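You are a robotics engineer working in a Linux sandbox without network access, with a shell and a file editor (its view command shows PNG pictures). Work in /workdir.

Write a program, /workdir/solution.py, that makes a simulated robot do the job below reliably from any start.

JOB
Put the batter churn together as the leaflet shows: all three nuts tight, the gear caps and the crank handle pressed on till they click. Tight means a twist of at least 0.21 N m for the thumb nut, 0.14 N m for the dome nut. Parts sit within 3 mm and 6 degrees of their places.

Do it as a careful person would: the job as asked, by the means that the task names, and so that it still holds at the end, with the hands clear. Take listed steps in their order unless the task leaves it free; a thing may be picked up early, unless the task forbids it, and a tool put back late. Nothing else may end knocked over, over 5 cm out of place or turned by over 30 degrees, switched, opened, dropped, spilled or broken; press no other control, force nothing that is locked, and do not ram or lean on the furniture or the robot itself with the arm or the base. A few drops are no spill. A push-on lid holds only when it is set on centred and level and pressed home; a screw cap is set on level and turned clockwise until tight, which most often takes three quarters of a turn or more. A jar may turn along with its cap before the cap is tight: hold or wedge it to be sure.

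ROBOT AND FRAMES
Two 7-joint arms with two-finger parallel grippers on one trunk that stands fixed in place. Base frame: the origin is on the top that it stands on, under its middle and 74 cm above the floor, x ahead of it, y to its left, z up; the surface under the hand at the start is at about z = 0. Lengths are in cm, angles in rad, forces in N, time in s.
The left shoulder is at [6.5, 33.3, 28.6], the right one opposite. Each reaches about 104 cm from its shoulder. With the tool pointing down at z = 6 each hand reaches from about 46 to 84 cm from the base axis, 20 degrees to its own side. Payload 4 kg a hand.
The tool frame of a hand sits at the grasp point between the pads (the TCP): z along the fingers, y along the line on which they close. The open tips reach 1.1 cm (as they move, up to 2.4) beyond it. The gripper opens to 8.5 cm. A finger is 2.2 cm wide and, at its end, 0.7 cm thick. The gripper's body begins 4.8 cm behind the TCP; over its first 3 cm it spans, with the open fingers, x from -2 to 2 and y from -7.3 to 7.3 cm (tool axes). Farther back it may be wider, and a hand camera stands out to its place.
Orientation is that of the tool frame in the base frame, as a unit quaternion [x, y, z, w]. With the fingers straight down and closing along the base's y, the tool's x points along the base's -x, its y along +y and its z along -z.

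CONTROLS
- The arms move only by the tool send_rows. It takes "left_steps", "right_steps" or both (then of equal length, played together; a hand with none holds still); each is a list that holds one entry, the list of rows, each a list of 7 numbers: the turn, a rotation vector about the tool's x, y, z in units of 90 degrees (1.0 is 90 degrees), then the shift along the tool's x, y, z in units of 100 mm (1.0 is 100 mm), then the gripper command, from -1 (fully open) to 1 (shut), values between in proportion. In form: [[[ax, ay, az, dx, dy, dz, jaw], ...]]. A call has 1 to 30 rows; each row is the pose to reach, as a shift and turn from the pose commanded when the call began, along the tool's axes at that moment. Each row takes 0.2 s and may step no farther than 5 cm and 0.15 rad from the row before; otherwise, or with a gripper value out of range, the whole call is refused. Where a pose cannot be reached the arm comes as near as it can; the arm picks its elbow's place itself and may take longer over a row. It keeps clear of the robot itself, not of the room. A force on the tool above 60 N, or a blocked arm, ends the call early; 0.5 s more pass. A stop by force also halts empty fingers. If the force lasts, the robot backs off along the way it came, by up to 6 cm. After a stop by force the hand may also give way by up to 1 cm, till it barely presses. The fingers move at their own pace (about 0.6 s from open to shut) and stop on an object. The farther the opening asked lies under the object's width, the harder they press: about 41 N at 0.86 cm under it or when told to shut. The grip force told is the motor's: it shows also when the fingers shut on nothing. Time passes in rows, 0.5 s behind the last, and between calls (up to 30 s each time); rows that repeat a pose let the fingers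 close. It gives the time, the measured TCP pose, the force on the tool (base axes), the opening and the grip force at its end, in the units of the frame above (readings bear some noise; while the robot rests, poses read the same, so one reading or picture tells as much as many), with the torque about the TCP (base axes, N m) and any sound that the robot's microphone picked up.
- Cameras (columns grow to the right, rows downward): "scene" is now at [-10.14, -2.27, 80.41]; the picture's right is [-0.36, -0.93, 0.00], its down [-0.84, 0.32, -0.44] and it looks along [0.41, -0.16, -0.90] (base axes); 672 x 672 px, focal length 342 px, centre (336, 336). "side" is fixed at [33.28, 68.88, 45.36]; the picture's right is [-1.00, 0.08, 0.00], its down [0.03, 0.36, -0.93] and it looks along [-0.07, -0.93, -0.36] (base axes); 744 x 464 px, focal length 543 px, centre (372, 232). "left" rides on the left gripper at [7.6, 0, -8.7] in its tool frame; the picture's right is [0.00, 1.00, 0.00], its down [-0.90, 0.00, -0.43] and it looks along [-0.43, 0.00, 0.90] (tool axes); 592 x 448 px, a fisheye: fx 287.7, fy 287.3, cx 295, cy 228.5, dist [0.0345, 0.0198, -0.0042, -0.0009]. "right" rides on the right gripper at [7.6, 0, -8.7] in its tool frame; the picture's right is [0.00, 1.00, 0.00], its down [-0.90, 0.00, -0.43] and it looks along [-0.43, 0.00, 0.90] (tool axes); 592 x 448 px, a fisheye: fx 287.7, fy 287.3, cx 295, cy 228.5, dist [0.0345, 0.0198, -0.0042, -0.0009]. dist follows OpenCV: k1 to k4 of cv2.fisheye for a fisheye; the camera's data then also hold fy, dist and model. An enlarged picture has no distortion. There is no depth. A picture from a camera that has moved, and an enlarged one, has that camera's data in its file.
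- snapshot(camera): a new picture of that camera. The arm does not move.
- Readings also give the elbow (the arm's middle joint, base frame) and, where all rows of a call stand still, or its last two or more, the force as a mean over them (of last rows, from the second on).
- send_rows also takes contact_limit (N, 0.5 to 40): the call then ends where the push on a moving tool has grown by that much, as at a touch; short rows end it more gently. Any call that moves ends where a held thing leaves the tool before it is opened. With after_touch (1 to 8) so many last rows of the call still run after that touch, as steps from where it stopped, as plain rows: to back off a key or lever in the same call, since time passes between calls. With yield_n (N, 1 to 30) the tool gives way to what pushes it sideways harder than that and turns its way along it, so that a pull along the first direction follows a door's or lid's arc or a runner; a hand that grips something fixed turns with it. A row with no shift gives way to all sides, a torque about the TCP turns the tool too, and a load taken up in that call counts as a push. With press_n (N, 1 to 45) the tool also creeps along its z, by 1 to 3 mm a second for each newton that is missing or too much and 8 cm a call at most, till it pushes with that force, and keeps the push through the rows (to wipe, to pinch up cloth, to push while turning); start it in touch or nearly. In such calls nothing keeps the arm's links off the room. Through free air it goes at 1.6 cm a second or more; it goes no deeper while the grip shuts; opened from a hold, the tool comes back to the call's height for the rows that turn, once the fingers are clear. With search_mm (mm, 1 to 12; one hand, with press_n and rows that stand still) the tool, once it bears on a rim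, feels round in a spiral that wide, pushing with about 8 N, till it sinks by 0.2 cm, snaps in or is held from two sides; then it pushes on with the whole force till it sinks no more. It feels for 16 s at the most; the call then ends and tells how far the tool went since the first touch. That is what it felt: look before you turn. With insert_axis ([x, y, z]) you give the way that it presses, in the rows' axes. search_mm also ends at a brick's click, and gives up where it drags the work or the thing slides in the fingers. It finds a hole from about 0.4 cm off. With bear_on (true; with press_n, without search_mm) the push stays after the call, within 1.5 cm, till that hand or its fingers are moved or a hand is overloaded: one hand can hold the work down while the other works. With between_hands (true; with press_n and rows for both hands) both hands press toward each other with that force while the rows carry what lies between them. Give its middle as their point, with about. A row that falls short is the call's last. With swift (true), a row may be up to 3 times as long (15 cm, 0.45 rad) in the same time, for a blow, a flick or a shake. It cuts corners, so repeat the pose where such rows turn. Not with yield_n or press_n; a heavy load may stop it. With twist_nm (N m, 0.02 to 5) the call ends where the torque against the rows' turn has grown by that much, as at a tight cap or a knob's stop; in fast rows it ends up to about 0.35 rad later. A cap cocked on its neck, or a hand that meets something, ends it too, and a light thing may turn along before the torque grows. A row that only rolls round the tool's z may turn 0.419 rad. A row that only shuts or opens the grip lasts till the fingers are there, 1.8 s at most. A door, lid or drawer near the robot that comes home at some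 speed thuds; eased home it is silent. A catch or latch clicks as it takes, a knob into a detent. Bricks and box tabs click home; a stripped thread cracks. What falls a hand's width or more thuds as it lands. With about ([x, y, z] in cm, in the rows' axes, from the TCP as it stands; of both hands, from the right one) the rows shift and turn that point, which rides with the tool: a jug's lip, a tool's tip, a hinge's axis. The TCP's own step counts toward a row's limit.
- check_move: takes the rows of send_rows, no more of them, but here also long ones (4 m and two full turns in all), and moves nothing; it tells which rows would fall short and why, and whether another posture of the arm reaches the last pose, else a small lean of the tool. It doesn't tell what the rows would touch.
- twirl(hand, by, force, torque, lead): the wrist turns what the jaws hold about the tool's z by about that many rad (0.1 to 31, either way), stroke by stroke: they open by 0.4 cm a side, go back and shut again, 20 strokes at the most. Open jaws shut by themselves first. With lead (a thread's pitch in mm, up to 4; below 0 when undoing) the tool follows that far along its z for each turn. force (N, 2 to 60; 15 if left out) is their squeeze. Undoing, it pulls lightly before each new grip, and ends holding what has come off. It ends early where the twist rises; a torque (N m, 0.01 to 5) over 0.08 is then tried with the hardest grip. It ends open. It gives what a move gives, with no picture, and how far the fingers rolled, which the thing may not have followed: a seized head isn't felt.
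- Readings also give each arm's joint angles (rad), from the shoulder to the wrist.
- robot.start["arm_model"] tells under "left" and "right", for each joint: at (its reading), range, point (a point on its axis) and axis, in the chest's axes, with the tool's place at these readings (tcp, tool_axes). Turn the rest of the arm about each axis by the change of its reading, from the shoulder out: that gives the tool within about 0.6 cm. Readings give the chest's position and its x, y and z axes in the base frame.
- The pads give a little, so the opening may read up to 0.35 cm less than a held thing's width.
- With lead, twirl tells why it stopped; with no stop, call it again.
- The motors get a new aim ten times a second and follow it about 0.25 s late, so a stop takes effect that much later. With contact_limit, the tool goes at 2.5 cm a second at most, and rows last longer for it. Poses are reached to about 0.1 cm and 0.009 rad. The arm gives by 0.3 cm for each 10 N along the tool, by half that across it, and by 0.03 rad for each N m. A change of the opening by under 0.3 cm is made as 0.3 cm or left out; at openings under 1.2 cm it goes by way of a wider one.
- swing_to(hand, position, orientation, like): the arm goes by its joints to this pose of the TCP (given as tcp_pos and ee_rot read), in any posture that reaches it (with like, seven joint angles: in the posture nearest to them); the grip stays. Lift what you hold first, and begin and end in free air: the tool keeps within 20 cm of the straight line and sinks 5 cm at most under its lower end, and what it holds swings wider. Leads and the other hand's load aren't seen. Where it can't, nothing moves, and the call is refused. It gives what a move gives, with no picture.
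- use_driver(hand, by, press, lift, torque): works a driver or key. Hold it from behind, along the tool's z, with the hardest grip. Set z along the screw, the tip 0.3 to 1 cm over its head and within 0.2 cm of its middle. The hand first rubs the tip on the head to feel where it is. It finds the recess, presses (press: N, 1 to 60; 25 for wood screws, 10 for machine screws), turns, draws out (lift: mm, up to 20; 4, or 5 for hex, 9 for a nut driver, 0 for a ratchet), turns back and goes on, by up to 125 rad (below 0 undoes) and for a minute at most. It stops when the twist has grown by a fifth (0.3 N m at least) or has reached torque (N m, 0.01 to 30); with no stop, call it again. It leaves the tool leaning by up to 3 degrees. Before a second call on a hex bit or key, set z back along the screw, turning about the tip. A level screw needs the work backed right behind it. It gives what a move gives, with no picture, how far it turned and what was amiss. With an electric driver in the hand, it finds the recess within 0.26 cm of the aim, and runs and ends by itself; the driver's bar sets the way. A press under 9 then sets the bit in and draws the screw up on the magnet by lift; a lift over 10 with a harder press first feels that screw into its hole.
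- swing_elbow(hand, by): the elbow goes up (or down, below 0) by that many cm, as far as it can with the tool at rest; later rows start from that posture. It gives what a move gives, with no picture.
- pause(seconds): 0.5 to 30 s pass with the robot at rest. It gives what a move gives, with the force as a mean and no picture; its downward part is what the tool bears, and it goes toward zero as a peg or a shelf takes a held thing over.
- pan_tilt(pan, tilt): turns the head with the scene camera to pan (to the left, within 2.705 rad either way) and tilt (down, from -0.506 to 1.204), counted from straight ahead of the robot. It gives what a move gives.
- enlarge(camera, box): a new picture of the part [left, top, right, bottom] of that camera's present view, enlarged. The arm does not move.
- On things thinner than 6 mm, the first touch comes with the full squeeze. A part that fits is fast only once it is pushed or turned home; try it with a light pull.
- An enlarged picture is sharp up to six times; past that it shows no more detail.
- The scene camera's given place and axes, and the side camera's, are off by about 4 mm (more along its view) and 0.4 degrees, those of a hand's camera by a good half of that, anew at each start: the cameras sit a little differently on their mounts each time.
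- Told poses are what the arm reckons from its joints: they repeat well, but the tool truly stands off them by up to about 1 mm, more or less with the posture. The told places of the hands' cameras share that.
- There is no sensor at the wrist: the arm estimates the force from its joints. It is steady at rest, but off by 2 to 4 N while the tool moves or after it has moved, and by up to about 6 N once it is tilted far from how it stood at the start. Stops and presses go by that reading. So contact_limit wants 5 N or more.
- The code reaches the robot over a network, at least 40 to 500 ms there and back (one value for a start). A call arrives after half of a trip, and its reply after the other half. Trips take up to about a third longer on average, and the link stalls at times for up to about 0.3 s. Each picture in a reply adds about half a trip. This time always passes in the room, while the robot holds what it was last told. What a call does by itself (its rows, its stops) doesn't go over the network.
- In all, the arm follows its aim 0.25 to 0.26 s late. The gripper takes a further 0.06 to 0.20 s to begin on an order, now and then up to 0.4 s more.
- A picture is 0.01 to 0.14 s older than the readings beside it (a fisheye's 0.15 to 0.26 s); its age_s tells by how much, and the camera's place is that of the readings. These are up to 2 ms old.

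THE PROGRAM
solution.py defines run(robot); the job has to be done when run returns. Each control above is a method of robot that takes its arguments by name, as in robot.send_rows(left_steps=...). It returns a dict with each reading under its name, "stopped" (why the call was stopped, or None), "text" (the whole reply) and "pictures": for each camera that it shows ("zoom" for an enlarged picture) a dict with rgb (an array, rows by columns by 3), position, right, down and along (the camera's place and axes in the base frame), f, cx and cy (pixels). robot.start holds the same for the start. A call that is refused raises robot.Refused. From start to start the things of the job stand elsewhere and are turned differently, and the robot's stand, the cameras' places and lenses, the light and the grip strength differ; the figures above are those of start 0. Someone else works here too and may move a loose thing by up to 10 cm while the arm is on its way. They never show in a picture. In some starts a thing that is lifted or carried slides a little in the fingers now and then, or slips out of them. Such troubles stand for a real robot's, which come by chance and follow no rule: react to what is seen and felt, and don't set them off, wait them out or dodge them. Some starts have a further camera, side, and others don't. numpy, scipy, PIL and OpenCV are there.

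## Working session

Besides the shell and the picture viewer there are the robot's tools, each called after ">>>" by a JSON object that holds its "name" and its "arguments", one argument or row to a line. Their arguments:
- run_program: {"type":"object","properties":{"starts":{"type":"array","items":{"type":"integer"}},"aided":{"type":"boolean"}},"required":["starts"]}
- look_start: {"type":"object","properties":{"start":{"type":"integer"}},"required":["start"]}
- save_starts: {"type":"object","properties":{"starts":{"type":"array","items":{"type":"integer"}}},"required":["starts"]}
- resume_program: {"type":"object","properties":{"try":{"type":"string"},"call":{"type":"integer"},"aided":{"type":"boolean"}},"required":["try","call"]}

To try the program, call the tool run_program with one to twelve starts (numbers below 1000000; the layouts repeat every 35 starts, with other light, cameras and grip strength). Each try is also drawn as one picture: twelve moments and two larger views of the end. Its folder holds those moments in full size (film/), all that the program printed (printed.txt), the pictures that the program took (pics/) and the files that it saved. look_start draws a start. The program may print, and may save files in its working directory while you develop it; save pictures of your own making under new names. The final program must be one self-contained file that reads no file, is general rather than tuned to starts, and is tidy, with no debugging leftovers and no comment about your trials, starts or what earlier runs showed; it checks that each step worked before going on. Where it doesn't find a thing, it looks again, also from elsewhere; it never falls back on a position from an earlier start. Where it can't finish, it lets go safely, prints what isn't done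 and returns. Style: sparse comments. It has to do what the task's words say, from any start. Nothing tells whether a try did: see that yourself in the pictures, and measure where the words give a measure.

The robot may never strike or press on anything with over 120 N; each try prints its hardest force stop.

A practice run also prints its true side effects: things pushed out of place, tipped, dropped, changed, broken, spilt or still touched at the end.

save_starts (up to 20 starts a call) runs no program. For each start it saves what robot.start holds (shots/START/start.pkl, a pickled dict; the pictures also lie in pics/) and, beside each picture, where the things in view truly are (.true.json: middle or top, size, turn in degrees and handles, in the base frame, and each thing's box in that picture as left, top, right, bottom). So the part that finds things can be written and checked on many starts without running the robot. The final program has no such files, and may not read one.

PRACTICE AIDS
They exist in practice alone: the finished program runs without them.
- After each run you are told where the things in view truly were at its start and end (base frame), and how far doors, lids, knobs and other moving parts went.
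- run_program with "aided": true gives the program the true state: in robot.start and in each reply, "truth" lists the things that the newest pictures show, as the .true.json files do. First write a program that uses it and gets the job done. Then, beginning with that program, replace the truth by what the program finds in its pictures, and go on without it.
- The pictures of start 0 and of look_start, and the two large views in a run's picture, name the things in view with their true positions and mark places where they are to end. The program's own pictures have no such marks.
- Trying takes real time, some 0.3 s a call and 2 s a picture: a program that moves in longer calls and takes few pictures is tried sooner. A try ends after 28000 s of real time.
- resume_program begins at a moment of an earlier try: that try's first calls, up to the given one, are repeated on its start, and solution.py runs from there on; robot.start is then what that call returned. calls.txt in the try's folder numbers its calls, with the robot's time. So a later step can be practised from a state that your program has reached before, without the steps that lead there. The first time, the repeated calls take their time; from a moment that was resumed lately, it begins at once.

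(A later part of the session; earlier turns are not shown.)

View /workdir/pics/m.png

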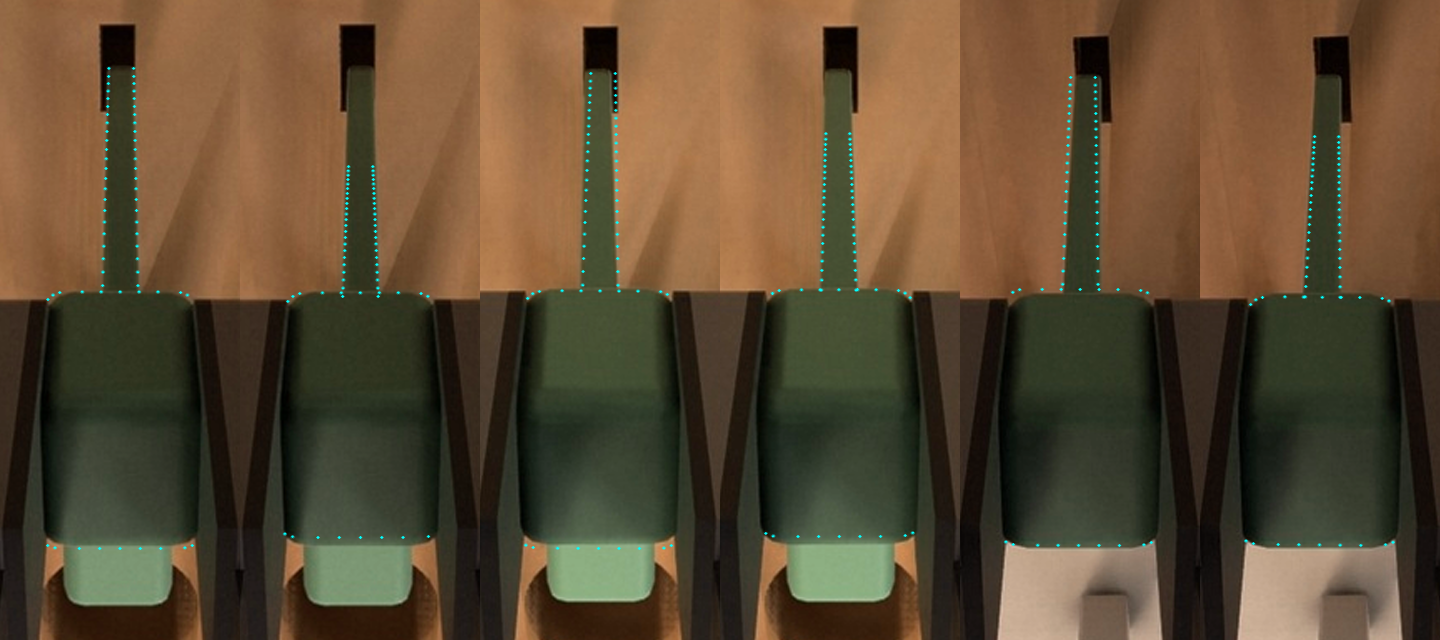

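```bash
cd /workdir && wc src/*.py && cat src/a_geometry.py src/b_shapes.py
```

```text
    97    239   2137 src/a_geometry.py
   327   1799  14670 src/b_shapes.py
   276   1771  14348 src/c_vision.py
   196   1055   9279 src/d_arm.py
   368   2648  21216 src/e_world.py
   126    810   6837 src/f_plan.py
   162   1053   9093 src/g_robot.py
   453   3030  26614 src/h_job.py
   170    825   7823 src/i_run.py
    13     36    767 src/x_chaos.py
    40    286   2738 src/x_drop.py
    39    102   2000 src/x_job.py
    39    102   2000 src/x_job0.py
    76    229   4252 src/x_lib.py
    11     33    638 src/x_test.py
    97    626   6819 src/z_debug.py
  2490  14644 131231 total
"""Assembles the batter churn with two arms and their hand cameras. Lengths in cm, angles in rad."""
import collections
import contextlib
import itertools

import cv2
import numpy as np
from scipy.sparse.csgraph import dijkstra
from scipy.spatial import ConvexHull, cKDTree
from scipy.spatial.transform import Rotation

PI = np.pi
X, Y, UP = np.eye(3)


class Trouble(Exception):
    """A step did not work out."""


class Lost(Trouble):
    """A thing has to be looked for."""

    def __init__(self, thing, how):
        super().__init__(f"the {thing.kind.name} {how}")
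        self.thing = thing


# ---------------------------------------------------------------- poses

def wrap(angle, period=2 * PI):
    return (angle + period / 2) % period - period / 2


def unit(v):
    return v / (np.linalg.norm(v, axis=-1, keepdims=True) + 1e-12)


def frame(position=(0, 0, 0), axes=None):
    pose = np.eye(4)
    pose[:3, 3] = position
    if axes is not None:
        pose[:3, :3] = axes
    return pose


def shift(x=0.0, y=0.0, z=0.0):
    return frame((x, y, z))


def turn(axis, angle):
    return frame(axes=cv2.Rodrigues(np.asarray(axis, float) * angle)[0])


def twist(six):
    return frame(six[:3], cv2.Rodrigues(np.array(six[3:6], float))[0])


def six_of(pose):
    return np.r_[pose[:3, 3], Rotation.from_matrix(pose[:3, :3]).as_rotvec()]


def inverse(pose):
    return frame(-pose[:3, :3].T @ pose[:3, 3], pose[:3, :3].T)


def apply(pose, points):
    return np.asarray(points, float) @ pose[:3, :3].T + pose[:3, 3]


def upright(position, yaw=0.0):
    return frame(position) @ turn(UP, yaw)


def along(position, z_axis, x_hint):
    z = unit(np.asarray(z_axis, float))
    y = unit(np.cross(z, x_hint))
    return frame(position, np.column_stack([np.cross(y, z), y, z]))


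def yaw_of(pose):
    return np.arctan2(pose[1, 0], pose[0, 0])


def tilt_of(pose):
    return np.arccos(np.clip(pose[2, 2], -1, 1))


def heading(angle):
    return np.array([np.cos(angle), np.sin(angle), 0.0])


def apart(a, b):
    return np.linalg.norm(np.asarray(a)[:2] - np.asarray(b)[:2])


DOWN = frame(axes=np.diag([1.0, -1.0, -1.0]))


# ---------------------------------------------------------------- shapes

# How a face differs from what lies beside it, as a direction in log RGB.
ANY = (0, 0, 0)
LIGHT = (0.58, 0.58, 0.58)
DARK = (-0.58, -0.58, -0.58)
RED = (0.8, -0.6, -0.2)
GREEN = (-0.9, 0.7, 0.2)
BRASS = (0.4, 0.4, -0.8)
PALE = (-0.7, 0.2, 0.7)
UNSEEN = (np.nan,) * 3


def ring(radius, count=24):
    angles = np.arange(count) * 2 * PI / count
    return radius * np.column_stack([np.cos(angles), np.sin(angles)])


def oblong(half_x, half_y, corner=0.0):
    if not corner:
        return np.array([(1, 1), (-1, 1), (-1, -1), (1, -1)]) * (half_x, half_y)
    return np.array([oblong(half_x - corner, half_y - corner)[k] + corner * heading((k + j / 4) * PI / 2)[:2]
                     for k in range(4) for j in range(5)])


def toothed(root, tip, count):
    steps = ((-0.29, root), (-0.16, tip), (0.16, tip), (0.29, root))
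    return np.array([radius * heading((k + part) * 2 * PI / count)[:2] for k in range(count) for part, radius in steps])


def lifted(outline, z, at=(0, 0)):
    return np.column_stack([outline + at, np.full(len(outline), float(z))])


class Shape:
    """A rigid thing as edges to look for, convex solids that hide edges, and points to keep clear of.

    An edge row holds a point, its tangent, the normals of its two faces, and
    its contrast as an outline and as a crease.
    """

    def __init__(self, spacing=0.25):
        self.spacing = spacing
        self.edges = np.zeros((0, 6, 3))
        self.cloud = np.zeros((0, 3))
        self.cones = []
        self.solids = []

    def edge(self, a, b, face, other, outline=ANY, crease=ANY):
        count = max(1, int(np.linalg.norm(b - a) / self.spacing))
        rows = [(a + (b - a) * (k + 1) / (count + 1), unit(b - a), face, other, outline, crease) for k in range(count)]
        self.edges = np.concatenate([self.edges, np.array(rows, float)])
        return self

    def rim(self, outline, z, at=(0, 0), tones=(ANY, ANY), hole=False, under=False, slope=0.0):
        corners = lifted(outline, z, at)
        for a, b in zip(corners, np.roll(corners, -1, 0)):
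            side = unit(np.cross(b - a, UP)) * (-1 if hole else 1)
            self.edge(a, b, -UP if under else UP, unit(side + slope * UP), *tones)
        return self

    def circle(self, radius, z, at=(0, 0), **options):
        count = int(np.clip(2 * PI * radius / self.spacing, 16, 72))
        return self.rim(ring(radius / np.cos(PI / count), count), z, at, **options)

    def solid(self, corners):
        hull = ConvexHull(corners)
        self.solids.append(np.unique(hull.equations.round(4), axis=0))
        points = []
        for a, b, c in corners[hull.simplices]:
            n = int(max(np.linalg.norm(b - a), np.linalg.norm(c - a), np.linalg.norm(c - b)) / (3 * self.spacing)) + 1
            i, j = np.triu_indices(n + 1)
            points.append(a + np.outer(i, b - a) / n + np.outer(n - j, c - a) / n)
        points = np.concatenate(points)
        keep = np.unique(np.round(points / (2 * self.spacing)), axis=0, return_index=True)[1]
        self.cloud = np.concatenate([self.cloud, points[keep]])
        return self

    def slab(self, outline, z0, z1, at=(0, 0)):
        return self.solid(np.concatenate([lifted(outline, z0, at), lifted(outline, z1, at)]))

    def tube(self, a, b, radius):
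        length = np.linalg.norm(np.subtract(b, a))
        rings = [lifted(ring(share * radius, 10), z) for share, z in
                 ((0.6, -0.9 * radius), (1.03, -0.3 * radius), (1.03, length + 0.3 * radius), (0.6, length + 0.9 * radius))]
        return self.solid(apply(along(a, np.subtract(b, a), (1, 0.3, 0.1)), np.concatenate(rings)))

    def prism(self, outline, z0, z1, at=(0, 0), tone=ANY, crease=LIGHT, base=True, uprights=False):
        self.slab(outline, z0, z1, at).rim(outline, z1, at, (tone, crease))
        if base:
            self.rim(outline, z0, at, (tone, UNSEEN), under=True)
        if uprights:
            low = lifted(outline, z0, at)
            sides = unit(np.cross(np.roll(low, -1, 0) - low, UP))
            for corner, face, other in zip(low, sides, np.roll(sides, 1, 0)):
                self.edge(corner, corner + (z1 - z0) * UP, face, other, tone, UNSEEN)
        return self

    def rod(self, a, b, r0, r1, tone=ANY):
        self.cones.append((np.array(a, float), np.array(b, float), r0, r1, tone))
        return self

    def cone(self, z0, z1, r0, r1=None, at=(0, 0), tone=ANY, top=LIGHT, base=True, sides=True):
        r1 = r0 if r1 is None else r1
        slope = (r0 - r1) / (z1 - z0)
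        self.solid(np.concatenate([lifted(ring(r0, 16), z0, at), lifted(ring(r1, 16), z1, at)]))
        if sides:
            self.rod((*at, z0), (*at, z1), r0, r1, tone)
        if top is not None:
            self.circle(r1, z1, at, tones=(tone, top), slope=slope)
        if base:
            self.circle(r0, z0, at, tones=(tone, ANY), under=True, slope=slope)
        return self

    def moved(self, pose):
        copy = Shape(self.spacing)
        copy.edges = self.edges.copy()
        copy.edges[:, 0] = apply(pose, self.edges[:, 0])
        copy.edges[:, 1:4] = self.edges[:, 1:4] @ pose[:3, :3].T
        copy.cloud = apply(pose, self.cloud)
        copy.cones = [(apply(pose, a), apply(pose, b), *rest) for a, b, *rest in self.cones]
        copy.solids = [planes @ inverse(pose) for planes in self.solids]
        return copy

    def above(self, z):
        part = self + Shape()
        part.edges = part.edges[part.edges[:, 0, 2] > z]
        return part

    def __add__(self, other):
        both = Shape(self.spacing)
        both.edges = np.concatenate([self.edges, other.edges])
        both.cloud = np.concatenate([self.cloud, other.cloud])
        both.cones, both.solids = self.cones + other.cones, self.solids + other.solids
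        return both

    def hides(self, points, eye, inset=0.03):
        hidden = np.zeros(len(points), bool)
        for planes in self.solids:
            depth = points @ planes[:, :3].T + planes[:, 3] + inset
            rate = (eye - points) @ planes[:, :3].T
            cross = -depth / np.where(abs(rate) < 1e-9, 1e-9, rate)
            enter = np.where(rate <= -1e-9, cross, 0).max(1)
            leave = np.where(rate > -1e-9, cross, 1).min(1)
            hidden |= enter < leave
        return hidden

    def seen_from(self, eye):
        """Rows of point, tangent, outward direction and contrast for the edges that show."""
        point, tangent, face, other, outline, crease = self.edges.transpose(1, 0, 2)
        sight = unit(eye - point)
        first, second = (face * sight).sum(1), (other * sight).sum(1)
        both = ((first > 0) & (second > 0))[:, None]
        tone = np.where(both & (second > 0.06)[:, None], crease, outline)
        rows = [np.stack([point, tangent, np.where(both, other, face + other), tone], 1)[(first > 0) | (second > 0)]]
        for a, b, r0, r1, tone in self.cones:
            length, axis = np.linalg.norm(b - a), unit(b - a)
            rise = (eye - a) @ axis
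            across = eye - a - rise * axis
            cosine = (r0 + (r1 - r0) * rise / length) / (np.linalg.norm(across) + 1e-9)
            if abs(cosine) > 0.95:
                continue
            count = max(1, int(length / self.spacing))
            for sign in (1, -1):
                out = cosine * unit(across) + sign * np.sqrt(1 - cosine ** 2) * np.cross(axis, unit(across))
                start, run = a + r0 * out, b - a + (r1 - r0) * out
                rows.append(np.array([(start + run * (k + 1) / (count + 1), unit(run), out, tone) for k in range(count)]))
        rows = np.concatenate(rows)
        rows = rows[~np.isnan(rows[:, 3, 0])]
        return rows[~self.hides(rows[:, 0], eye)]


# Places on the foot, and on the bridge as counted from the middle of its top.
POST_X, FOOT_TOP, BOWL_Z, BRIDGE_TOP, STUD_TOP = 10.8, 1.2, 1.4, 11.4, 12.5
BEATER_X, SLOT_X, GEAR_Z, CAP_Z, CRANK_Z, DOME_Z, PIN_TOP = 3.4, 6.3, 0.7, 2.5, 4.1, 5.3, 6.2
CRANK_REACH, CRANK_THICK = 5.75, 1.1
SMALL_TEETH, LARGE_TEETH = 16, 29
TRAY_TOP, LEAFLET_DEPTH = 0.4, 21.0


def pin_shape(radius, length, chamfer):
    shape = Shape(0.1).cone(0, length - 1.3 * chamfer, radius, top=None, base=False)
    return shape.cone(length - 1.3 * chamfer, length, radius, radius - chamfer, top=ANY, base=False, sides=False)


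def stud_shape():
    return pin_shape(0.4, STUD_TOP - BRIDGE_TOP, 0.1)


def spindle_tip_shape():
    return pin_shape(0.3, PIN_TOP - DOME_Z, 0.1)


def crank_pin_shape():
    return Shape(0.07).circle(0.35, 1.3, tones=(PALE, PALE)).circle(0.27, 1.4, tones=(PALE, ANY))


def foot_shape():
    shape = Shape(0.6).prism(oblong(13, 7.5, 2.5), 0, FOOT_TOP, tone=RED, crease=UNSEEN, base=False)
    for x in (POST_X, -POST_X):
        post = Shape(0.15).circle(1.0, 10.2, (x, 0), tones=(PALE, PALE)).slab(ring(0.4, 8), 10.2, STUD_TOP - 0.1, (x, 0))
        shape = shape + post.circle(0.3, STUD_TOP, (x, 0)) + Shape(0.3).slab(ring(1.0, 16), FOOT_TOP, 10.2, (x, 0))
    return shape


def bowl_shape():
    shape = Shape(0.5).circle(8.24, 7.6, slope=-9).circle(5.84, 0.22, tones=(ANY, ANY)).slab(ring(6.0, 16), 0, 0.1)
    for k, wall in itertools.product(range(16), (((6.0, 0.05), (6.1, 0), (7.3, 2), (7.4, 2)), ((7.3, 2), (7.4, 2), (8.0, 7.5), (8.2, 7.5)))):
        shape.solid(np.array([r * heading((k + side) * PI / 8) + z * UP for side in (0, 1) for r, z in wall]))
    return shape


def bridge_shape():
    shape = Shape(0.7).prism(oblong(12.5, 2.7, 1.3), -1.2, 0, tone=RED, crease=UNSEEN)
    fine = Shape(0.25).cone(0, GEAR_Z, 0.9, tone=PALE, top=PALE, base=False, sides=False)
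    fine.slab(ring(0.4, 12), GEAR_Z, DOME_Z).slab(ring(0.3, 8), DOME_Z, PIN_TOP - 0.1).circle(0.2, PIN_TOP)
    for sign in (1, -1):
        fine.circle(0.475, 0, (sign * POST_X, 0), tones=(ANY, LIGHT), hole=True)
        fine.circle(1.65, 0, (sign * BEATER_X, 0), tones=(RED, LIGHT), hole=True)
        fine.rim(oblong(0.76, 0.28), 0, (sign * SLOT_X, 0), (ANY, LIGHT), hole=True)
    return fine + shape


def thumb_nut_shape():
    knurl = ring(1, 48) * np.tile((1.39, 1.3), 24)[:, None]
    shape = Shape(0.1).rim(knurl, 1.12, tones=(BRASS, UNSEEN)).rim(knurl, 0.075, tones=(BRASS, UNSEEN), under=True)
    return shape.circle(0.43, 1.2, tones=(ANY, LIGHT), hole=True) + Shape(0.2).slab(ring(1.32, 16), 0.05, 1.15)


def wiper_shape():
    head = Shape(0.2).prism(oblong(0.88, 0.79, 0.2), 0.05, 1.93, tone=GREEN, crease=UNSEEN, uprights=True)
    blade = Shape(0.3).prism(oblong(0.7, 4.18, 0.5), -0.19, 0.19, (0, -3.18), tone=GREEN, crease=UNSEEN)
    return head + blade.moved(turn(X, PI / 2))


def beater_shape():
    shape = Shape(0.22).cone(0, 0.7, 1.9, top=ANY).cone(-0.85, 0, 1.6, top=None, base=False)
    shape.cone(-1.12, -0.85, 1.4, 1.6, top=None).cone(-3.3, -1.12, 0.23, top=None, base=False)
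    shape.prism(oblong(0.335, 0.335), 0.7, CAP_Z, crease=UNSEEN, base=False, uprights=True)
    return shape.cone(CAP_Z, 3.1, 0.28, top=None, base=False).cone(3.1, 3.2, 0.28, 0.21, top=ANY, base=False, sides=False)


def peg_shape():
    shape = Shape(0.07).rim(oblong(0.315, 0.315), CAP_Z, tones=(LIGHT, LIGHT)).rim(oblong(0.355, 0.355), CAP_Z, tones=(DARK, UNSEEN))
    return shape.rim(oblong(0.35, 0.35), 0.7, tones=(DARK, UNSEEN), under=True)


def cage_shape():
    shape = Shape(0.4)
    wire = ((0.22, -3.12), (1.42, -4.8), (1.42, -7.5), (0.84, -8.58), (0, -8.8))
    for k in range(4):
        bends = [r * heading(k * PI / 2) + z * UP for r, z in wire]
        for a, b in zip(bends[:3], bends[1:]):
            shape.rod(a, b, 0.09, 0.09)
        shape.cloud = np.concatenate([shape.cloud, bends])
    return shape


def small_gear_shape():
    shape = Shape(0.1).rim(oblong(0.4, 0.4), 1.8, tones=(LIGHT, LIGHT), hole=True)
    shape.rim(toothed(1.11, 1.28, SMALL_TEETH), 1.8, tones=(ANY, LIGHT))
    return shape + Shape(0.2).slab(ring(1.12, 16), 0, 1.8)


def large_gear_shape():
    shape = Shape(0.2).slab(ring(2.1, 20), 0, 1.4).rim(toothed(2.09, 2.26, LARGE_TEETH), 1.4, tones=(ANY, LIGHT))
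    shape.cone(1.4, 3.4, 1.25, top=ANY, base=False).prism(oblong(0.74, 0.74), 3.4, 4.5, base=False)
    return shape + Shape(0.12).circle(0.44, 4.5, tones=(LIGHT, LIGHT), hole=True)


def bore_shape(radius):
    return Shape(0.07).circle(radius, 0, tones=(LIGHT, LIGHT), hole=True, under=True)


def drum_shape(radius, length, tone=ANY):
    """The outline of a toothed or knurled part that lies on its side."""
    return Shape(0.15).cone(0, length, radius, tone=tone, top=UNSEEN)


def cap_shape():
    shape = Shape(0.15).cone(0, 1.0, 0.8, tone=DARK, top=UNSEEN)
    return shape.cone(1.0, 1.3, 0.8, 0.5, tone=DARK, base=False) + bore_shape(0.3)


def crank_shape():
    half = [(6.7, 0.35), (6.05, 0.9), (0.8, 1.5), (-0.8, 1.5), (-1.5, 0.8)]
    outline = np.array(half + [(x, -y) for x, y in half[::-1]])
    shape = Shape(0.25).prism(outline, 0, CRANK_THICK, tone=RED, crease=UNSEEN)
    shape.slab(ring(0.33, 12), CRANK_THICK, 2.4, (CRANK_REACH, 0)).circle(0.35, 2.4, (CRANK_REACH, 0), tones=(ANY, PALE))
    return shape + Shape(0.15).rim(oblong(0.8, 0.8), CRANK_THICK, tones=(RED, LIGHT), hole=True)


def dome_nut_shape():
    return Shape(0.2).cone(0, 1.2, 1.25, top=ANY).cone(1.2, 1.8, 1.25, 0.8, top=ANY, base=False) + bore_shape(0.33)


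def handle_shape():
    shape = Shape(0.2).cone(0, 1.7, 0.9, 1.05, tone=DARK, top=None).cone(1.7, 2.55, 1.05, 1.24, tone=DARK, top=UNSEEN, base=False)
    return shape.cone(2.55, 3.3, 1.24, 1.11, tone=DARK, top=UNSEEN, base=False).slab(ring(0.4, 8), 3.3, 3.55) + bore_shape(0.38)


def tray_shape():
    shape = Shape(0.7).rim(oblong(14.5, 8.3, 1.0), 0.8, tones=(PALE, PALE))
    shape.cloud = shape.edges[:, 0] * (0.99, 0.98, 1.15)
    return shape


def rack_shape():
    shape = Shape(0.3).slab(oblong(12, 2.75), 0, 4.0) + Shape(1.0).rim(oblong(12, 2.75), 4.0)
    for x in (-9.4, -2.2):
        shape.circle(1.6, 4.0, (x, 0), tones=(LIGHT, LIGHT), hole=True)
    return shape


def leaflet_shape():
    corners = np.array([(0, 21.2, 0.1), (0, -21.2, 0.1), (15.4, -21.2, 26.9), (15.4, 21.2, 26.9)])
    shape, face = Shape(0.6), unit(np.array([-26.8, 0, 15.4]))
    shape.solid(np.r_[corners, corners[2:] + 3 * X, corners[:2] + LEAFLET_DEPTH * X])
    for a, b in ((corners[0], corners[1]), (corners[1], corners[1:3].mean(0)), (corners[::3].mean(0), corners[0])):
        shape.edge(a, b, face, unit(np.cross(face, a - b)), PALE, PALE)
    return shape


def mast_shape():
    shape = Shape(0.8).slab(ring(5.8, 12), 0, 9).slab(oblong(8, 2.8), 8.5, 12.5)
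    return shape.tube((-0.6, 0, 13), (-16.5, 0, 73), 2.5).tube((-16, 0, 77), (-13, 0, 85), 8)
```

```bash
cd /workdir && cat src/c_vision.py
```

```text
# ---------------------------------------------------------------- seeing

CAMERA_LEAN = 0.4447
MOUNT = frame((7.57, 0, -8.7)) @ turn(Y, -CAMERA_LEAN) @ turn(UP, PI / 2)


def tip_reach(opening):
    return 2.4 - 5.7 * (1 - np.sqrt(1 - ((opening / 2 - 0.5) / 5.7) ** 2))


def hand_boxes(opening):
    """The gripper as boxes (low corner, high corner) in the tool frame, for one side of y."""
    gap, tip = opening / 2, tip_reach(opening)
    return np.array([
        [(-1.1, gap, tip - 1.5), (1.1, gap + 0.85, tip)],
        [(-1.15, gap, tip - 3.8), (1.15, gap + 1.5, tip - 1.5)],
        [(-1.95, gap * 0.8, tip - 5.5), (1.95, gap + 2.9, tip - 3.8)],
        [(-2.0, 0, -8.0), (2.0, 4.9 + gap * 0.57, min(tip - 5.5, -4.8))],
        [(-3.2, 0, -14.0), (3.2, 3.8, -7.0)],
        [(-5.8, 0, -11.5), (-3.0, 1.8, -7.0)],
        [(3.0, 0, -12.0), (9.7, 1.6, -7.6)],
        [(0.0, 0, -15.8), (8.2, 4.7, -12.3)]])


def finger_shape(opening):
    shape = Shape()
    for (low, high), flip in itertools.product(hand_boxes(opening)[:5], (1, -1)):
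        shape.solids.append(np.column_stack([np.r_[np.eye(3), -np.eye(3)] * (1, flip, 1), np.r_[-high, low]]))
    return shape


class View:
    """A hand camera's picture with the place it was taken from."""

    def __init__(self, picture, tool, mount, opening, arms=None):
        self.rgb, self.tool, self.opening = np.ascontiguousarray(picture["rgb"]), tool, opening
        self.focal = np.array([picture["f"], picture.get("fy", picture["f"])])
        self.centre = np.array([picture["cx"], picture["cy"]])
        self.bend = picture["dist"] if picture.get("model") == "fisheye" else None
        self.size = np.array(self.rgb.shape[1::-1])
        self.smooth = cv2.GaussianBlur(self.rgb.astype(np.float32), (0, 0), 0.8)
        self.cache = {}
        self.pose = tool @ mount
        self.screen = finger_shape(opening).moved(tool) + (arms or Shape())

    @property
    def eye(self):
        return self.pose[:3, 3]

    def pixels(self, local):
        if self.bend is None:
            return self.centre + self.focal * local[..., :2] / np.maximum(local[..., 2:], 0.1)
        radius = np.linalg.norm(local[..., :2], axis=-1, keepdims=True) + 1e-9
        angle = np.arctan2(radius, local[..., 2:])
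        return self.centre + self.focal * local[..., :2] / radius * angle * np.polyval([*self.bend[::-1], 1], angle ** 2)

    def project(self, points):
        return self.pixels(apply(inverse(self.pose), points))

    def shows(self, points, margin=4):
        uv = self.project(points)
        inside = ((uv > margin) & (uv < self.size - 1 - margin)).all(1)
        if self.bend is not None:
            inside &= np.linalg.norm(uv - self.centre, axis=1) < 315 - margin
        inside[inside] = ~self.screen.hides(points[inside], self.eye, -0.06)
        return inside

    def scale(self, point):
        """Pixels per cm at a point."""
        local = apply(inverse(self.pose), point)
        distance = np.linalg.norm(local)
        return self.focal[0] / distance * (max(local[2] / distance, 0.5) ** -1.5 if self.bend is None else 1)

    def slopes(self, blur):
        level = int(np.clip(np.round(np.log2(max(blur, 1e-3) / 1.1)), 0, 4))
        if level not in self.cache:
            image = self.smooth
            for _ in range(level):
                image = cv2.pyrDown(image)
            image = cv2.GaussianBlur(np.log(image + 14), (0, 0), 0.8)
            self.cache[level] = [cv2.Sobel(image, -1, dx, 1 - dx, scale=0.4) for dx in (1, 0)]
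        return 2 ** level, self.cache[level]

    def sight(self, shape, pose, cover=None):
        """The shape's edge points that show here, with their normals in the picture and their contrast."""
        rows = shape.seen_from(apply(inverse(pose), self.eye))
        points = apply(pose, rows[:, 0])
        keep = self.shows(points)
        if cover is not None:
            keep &= ~cover.hides(points, self.eye, -0.04)
        rows = rows[keep]
        uv, ahead, out = (self.project(apply(pose, rows[:, 0] + 0.01 * step)) for step in (0, rows[:, 1], rows[:, 2]))
        normal = unit(ahead - uv)[:, ::-1] * (1, -1)
        normal *= np.where(((out - uv) * normal).sum(1) < 0, -1, 1)[:, None]
        return rows[:, 0], uv, normal, rows[:, 3]

    def nearest_edges(self, uv, normal, tone, reach):
        """How far along each normal the best edge lies, and how strong it is."""
        steps = np.arange(-reach - 1.5, reach + 1.6, 0.5)
        line = uv[:, None] + normal[:, None] * steps[:, None]
        profile = sum(sample(self.smooth, line + k * (normal[:, ::-1] * (1, -1))[:, None]) for k in (-1.5, 0, 1.5)) / 3
        level = cv2.blur(profile, (11, 1), borderType=cv2.BORDER_REPLICATE)[:, 2:-2] + 14
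        strength = contrast((profile[:, :-4] - profile[:, 4:]) / level, tone[:, None])
        steps, rows = steps[2:-2], np.arange(len(uv))
        peaks = (strength[:, 1:-1] >= strength[:, :-2]) & (strength[:, 1:-1] >= strength[:, 2:])
        merit = peaks * np.sqrt(np.maximum(strength[:, 1:-1], 0)) * np.exp(-0.5 * (steps[1:-1] / (0.6 * reach)) ** 2)
        k = merit.argmax(1) + 1
        before, peak, after = strength[rows, k - 1], strength[rows, k], strength[rows, k + 1]
        offset = steps[k] + 0.25 * np.clip((before - after) / np.minimum(before - 2 * peak + after, -1e-9), -1, 1)
        return offset, peak * peaks[rows, k - 1]


def sample(image, uv):
    uv = uv.astype(np.float32)
    return cv2.remap(image, uv[..., 0], uv[..., 1], cv2.INTER_LINEAR, borderMode=cv2.BORDER_REPLICATE)


def contrast(step, tone):
    return np.where(tone.any(-1), (step * tone).sum(-1), 0.8 * np.linalg.norm(step, axis=-1))


def lattice(reach, step, axes=(X, Y)):
    ticks = np.arange(-int(reach / step), int(reach / step) + 1) * step
    return np.array(list(itertools.product(ticks, repeat=len(axes)))) @ np.array(axes)


def scan(shape, views, poses, offsets, step, cover=None, keep=3):
    """Tries each pose at each offset; returns the few that match the edges in the views best."""
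    results = []
    for pose in poses:
        total, count = np.zeros(len(offsets)), 6
        for view in views:
            points, _, normal, tone = view.sight(shape, pose, cover)
            if not len(points):
                continue
            some = np.unique(np.linspace(0, len(points) - 1, 120).astype(int))
            points, normal, tone = apply(pose, points[some]), normal[some].astype(np.float32), tone[some]
            shrink, (across, down) = view.slopes(0.7 * step * view.scale(pose[:3, 3]))
            uv = view.project(points + offsets[:, None]) / shrink
            across, down = sample(across, uv), sample(down, uv)
            outward = contrast(-across * normal[:, :1] - down * normal[:, 1:], tone.astype(np.float32))
            sideways = 0.8 * np.linalg.norm(across * normal[:, 1:] - down * normal[:, :1], axis=-1)
            total += np.tanh((outward - 0.7 * sideways) / 0.2).sum(1)
            count += len(points)
        for _ in range(min(keep, 2)):
            best = total.argmax()
            results.append((total[best] / count, frame(offsets[best]) @ pose))
            total[np.linalg.norm(offsets - offsets[best], axis=1) < 2.5 * step] = -1e9
    return [pose for _, pose in sorted(results, key=lambda result: -result[0])[:keep]]


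def matches(shape, view, pose, reach, cover=None):
    """Model points with the picture's edge points that belong to them."""
    points, uv, normal, tone = view.sight(shape, pose, cover)
    if not len(points):
        return points, uv, normal, np.zeros(0)
    offset, strength = view.nearest_edges(uv, normal, tone, reach)
    return points, uv + normal * offset[:, None], normal, np.clip((strength - 0.025) / 0.06, 0, 1)


def solve(misses, values, spread, weight, softness, rounds=3):
    """Robust least squares on pixel misses, with the values drawn toward zero by their spread."""
    for _ in range(rounds):
        miss = misses(values)
        slope = np.column_stack([(misses(values + 1e-4 * step) - miss) / 1e-4 for step in np.eye(len(values))])
        trust = 0.25 * weight / (1 + (miss / softness) ** 2) / max(softness, 1) ** 2
        normal = slope.T @ (slope * trust[:, None]) + np.diag(spread ** -2.0)
        values = values - np.linalg.solve(normal, slope.T @ (trust * miss) + values / spread ** 2)
    return values


class Fit:
    """A shape's pose refined on the edges in some views.

    score: the share of its edges that were found. weakest: that share for the direction in which it is least.
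    """

    def __init__(self, shape, views, pose, spread, reach=0.25, cover=None, prior=None):
        prior = pose if prior is None else prior
        spread, values = np.array(spread, float), six_of(inverse(prior) @ pose)
        self.pose, self.score, self.weakest, self.count = pose, 0.0, 0.0, 0
        for share in (1, 0.7, 0.45, 0.3, 0.15, 0.1):
            reaches = [max(2.5, share * reach * view.scale(self.pose[:3, 3])) for view in views]
            found = [matches(shape, view, self.pose, r, cover) for view, r in zip(views, reaches)]
            weight = np.concatenate([match[3] for match in found])
            if len(weight) < 8:
                return

            def misses(values):
                placed = prior @ twist(values)
                return np.concatenate([((view.project(apply(placed, points)) - uv) * normal).sum(1)
                                       for view, (points, uv, normal, _) in zip(views, found)])

            values = solve(misses, values, spread, weight, max(0.8, np.mean(reaches) / 4), 2)
            self.pose = prior @ twist(values)
        slack = np.concatenate([np.full(len(match[3]), np.hypot(0.9, 0.012 * view.scale(self.pose[:3, 3])))
                                for view, match in zip(views, found)])
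        hits = weight * np.exp(-0.5 * (misses(values) / slack) ** 2)
        facing = (np.concatenate([match[2] for match in found]) @ ring(1, 16).T) ** 8
        self.count, self.score = len(hits), hits.sum() / (len(hits) + 4)
        self.weakest = (hits @ facing / (facing.sum(0) + 1)).min()

    @property
    def merit(self):
        """The score, lowered where only edges that run one way were found."""
        return min(self.score, self.weakest + 0.25)


def locate(shape, views, poses, offsets, step, spread, cover=None, keep=3):
    starts = scan(shape, views, poses, offsets, step, cover, keep)
    return max((Fit(shape, views, start, spread, 1.8 * step, cover) for start in starts), key=lambda fit: fit.score)



class Map:
    """One picture as seen from above, in brightness, redness and blueness against the table's wood."""
    CELL, HEIGHT = 0.3, 1.0
    XS, YS = np.arange(-6, 76, CELL), np.arange(-88, 80, CELL)
    POINTS = np.stack(np.broadcast_arrays(XS[:, None], YS, HEIGHT), -1)

    def __init__(self, view):
        self.view = view
        self.valid = view.shows(self.POINTS.reshape(-1, 3)).reshape(self.POINTS.shape[:2])
        red, green, blue = np.log(sample(view.smooth, view.project(self.POINTS)) + 6).transpose(2, 0, 1)
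        tones = np.stack([green, red - green, blue - green], -1)
        seen = tones[self.valid]
        self.tones = tones - np.median(seen[seen[:, 2] < np.percentile(seen[:, 2], 20)], 0)
        self.tray = np.zeros_like(self.valid)

    def ground(self, cells):
        """The colour that prevails round each of these cells."""
        cells = cells & self.valid
        tones = np.where(cells[..., None], self.tones, np.median(self.tones[cells], 0) if cells.any() else 0)
        coarse = np.clip(tones[::3, ::3] * 60 + 128, 0, 255).astype(np.uint8)
        return (cv2.resize(cv2.medianBlur(coarse, 9), cells.shape[::-1]) - 128.0) / 60

    def share(self, colour):
        light, red, blue = self.tones.transpose(2, 0, 1)
        grey = ramp(blue, 0.08, 0.2) * ramp(red, -0.03, -0.13) * ramp(red, -0.48, -0.38)
        if colour in ("white", "black"):
            around = np.where(self.tray[..., None], self.ground(self.tray), self.ground(~self.tray))
            odd = ramp(np.linalg.norm((self.tones - around) * (1, 1.5, 1.5), axis=-1), 0.08, 0.3)
            return odd * (grey * ramp(light, -0.6, -0.3) if colour == "white" else np.sqrt(grey) * ramp(light, -0.15, -0.4))
        return {"red": ramp(red, 0.15, 0.35), "green": ramp(red, -0.36, -0.48) * ramp(blue, 0.35, 0.25),
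                "brass": ramp(blue, -0.15, -0.35), "grey": grey, "wood": ramp(blue, 0.2, 0.1)}[colour]

    def patches(self, colour, half_x, half_y, free):
        """Poses of the patches of a colour and size that stand out in the free cells, the clearest first."""
        skip = 3 if half_x > 5 else 1
        share = np.where(self.valid & free, self.share(colour), 0.2 * ~self.valid)[::skip, ::skip].astype(np.float32)
        band, cell = min(half_y, 2.0), self.CELL * skip
        spots = lattice(np.hypot(half_x, half_y) + band, cell)
        yaws = [0.0] if half_x == half_y else np.arange(0, PI, PI / 24)
        levels = []
        for yaw in yaws:
            beyond = np.linalg.norm(np.maximum(abs(apply(turn(UP, -yaw), spots)[:, :2]) - (half_x - band, half_y - band), 0), axis=1)
            inside, around = beyond < band, (beyond > 1.2 * band) & (beyond < 2 * band)
            kernel = inside / inside.sum() - 0.8 * around / around.sum()
            levels.append(cv2.filter2D(share, -1, kernel.reshape(round(len(spots) ** 0.5), -1)))
        level, reach = np.max(levels, 0), 2 * int(1.5 * half_y / cell) + 3
        peaks = (level >= cv2.dilate(level, np.ones((reach, reach), np.uint8))) & (level > 0.3)
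        found = zip(level[peaks], self.POINTS[::skip, ::skip][peaks], np.argmax(levels, 0)[peaks])
        return [upright(point, yaws[k]) for _, point, k in sorted(found, key=lambda patch: -patch[0])]

    def right_edge(self):
        """The y at which the wood ends on the right, if that shows."""
        rows = self.valid & (self.XS[:, None] > 15) & (self.XS[:, None] < 65)
        wood = (self.share("wood") * rows).sum(0) / np.maximum(rows.sum(0), 1)
        rise = np.convolve(wood, np.r_[np.ones(6), 0, -np.ones(6)] / 6, "same")
        rise *= (np.roll(rows.sum(0), 7) > 25) & (self.YS < -38) & (self.YS > -86)
        return self.YS[rise.argmax()] if rise.max() > 0.55 else None


def ramp(values, none, full):
    return np.clip((values - none) / (full - none), 0, 1)
```

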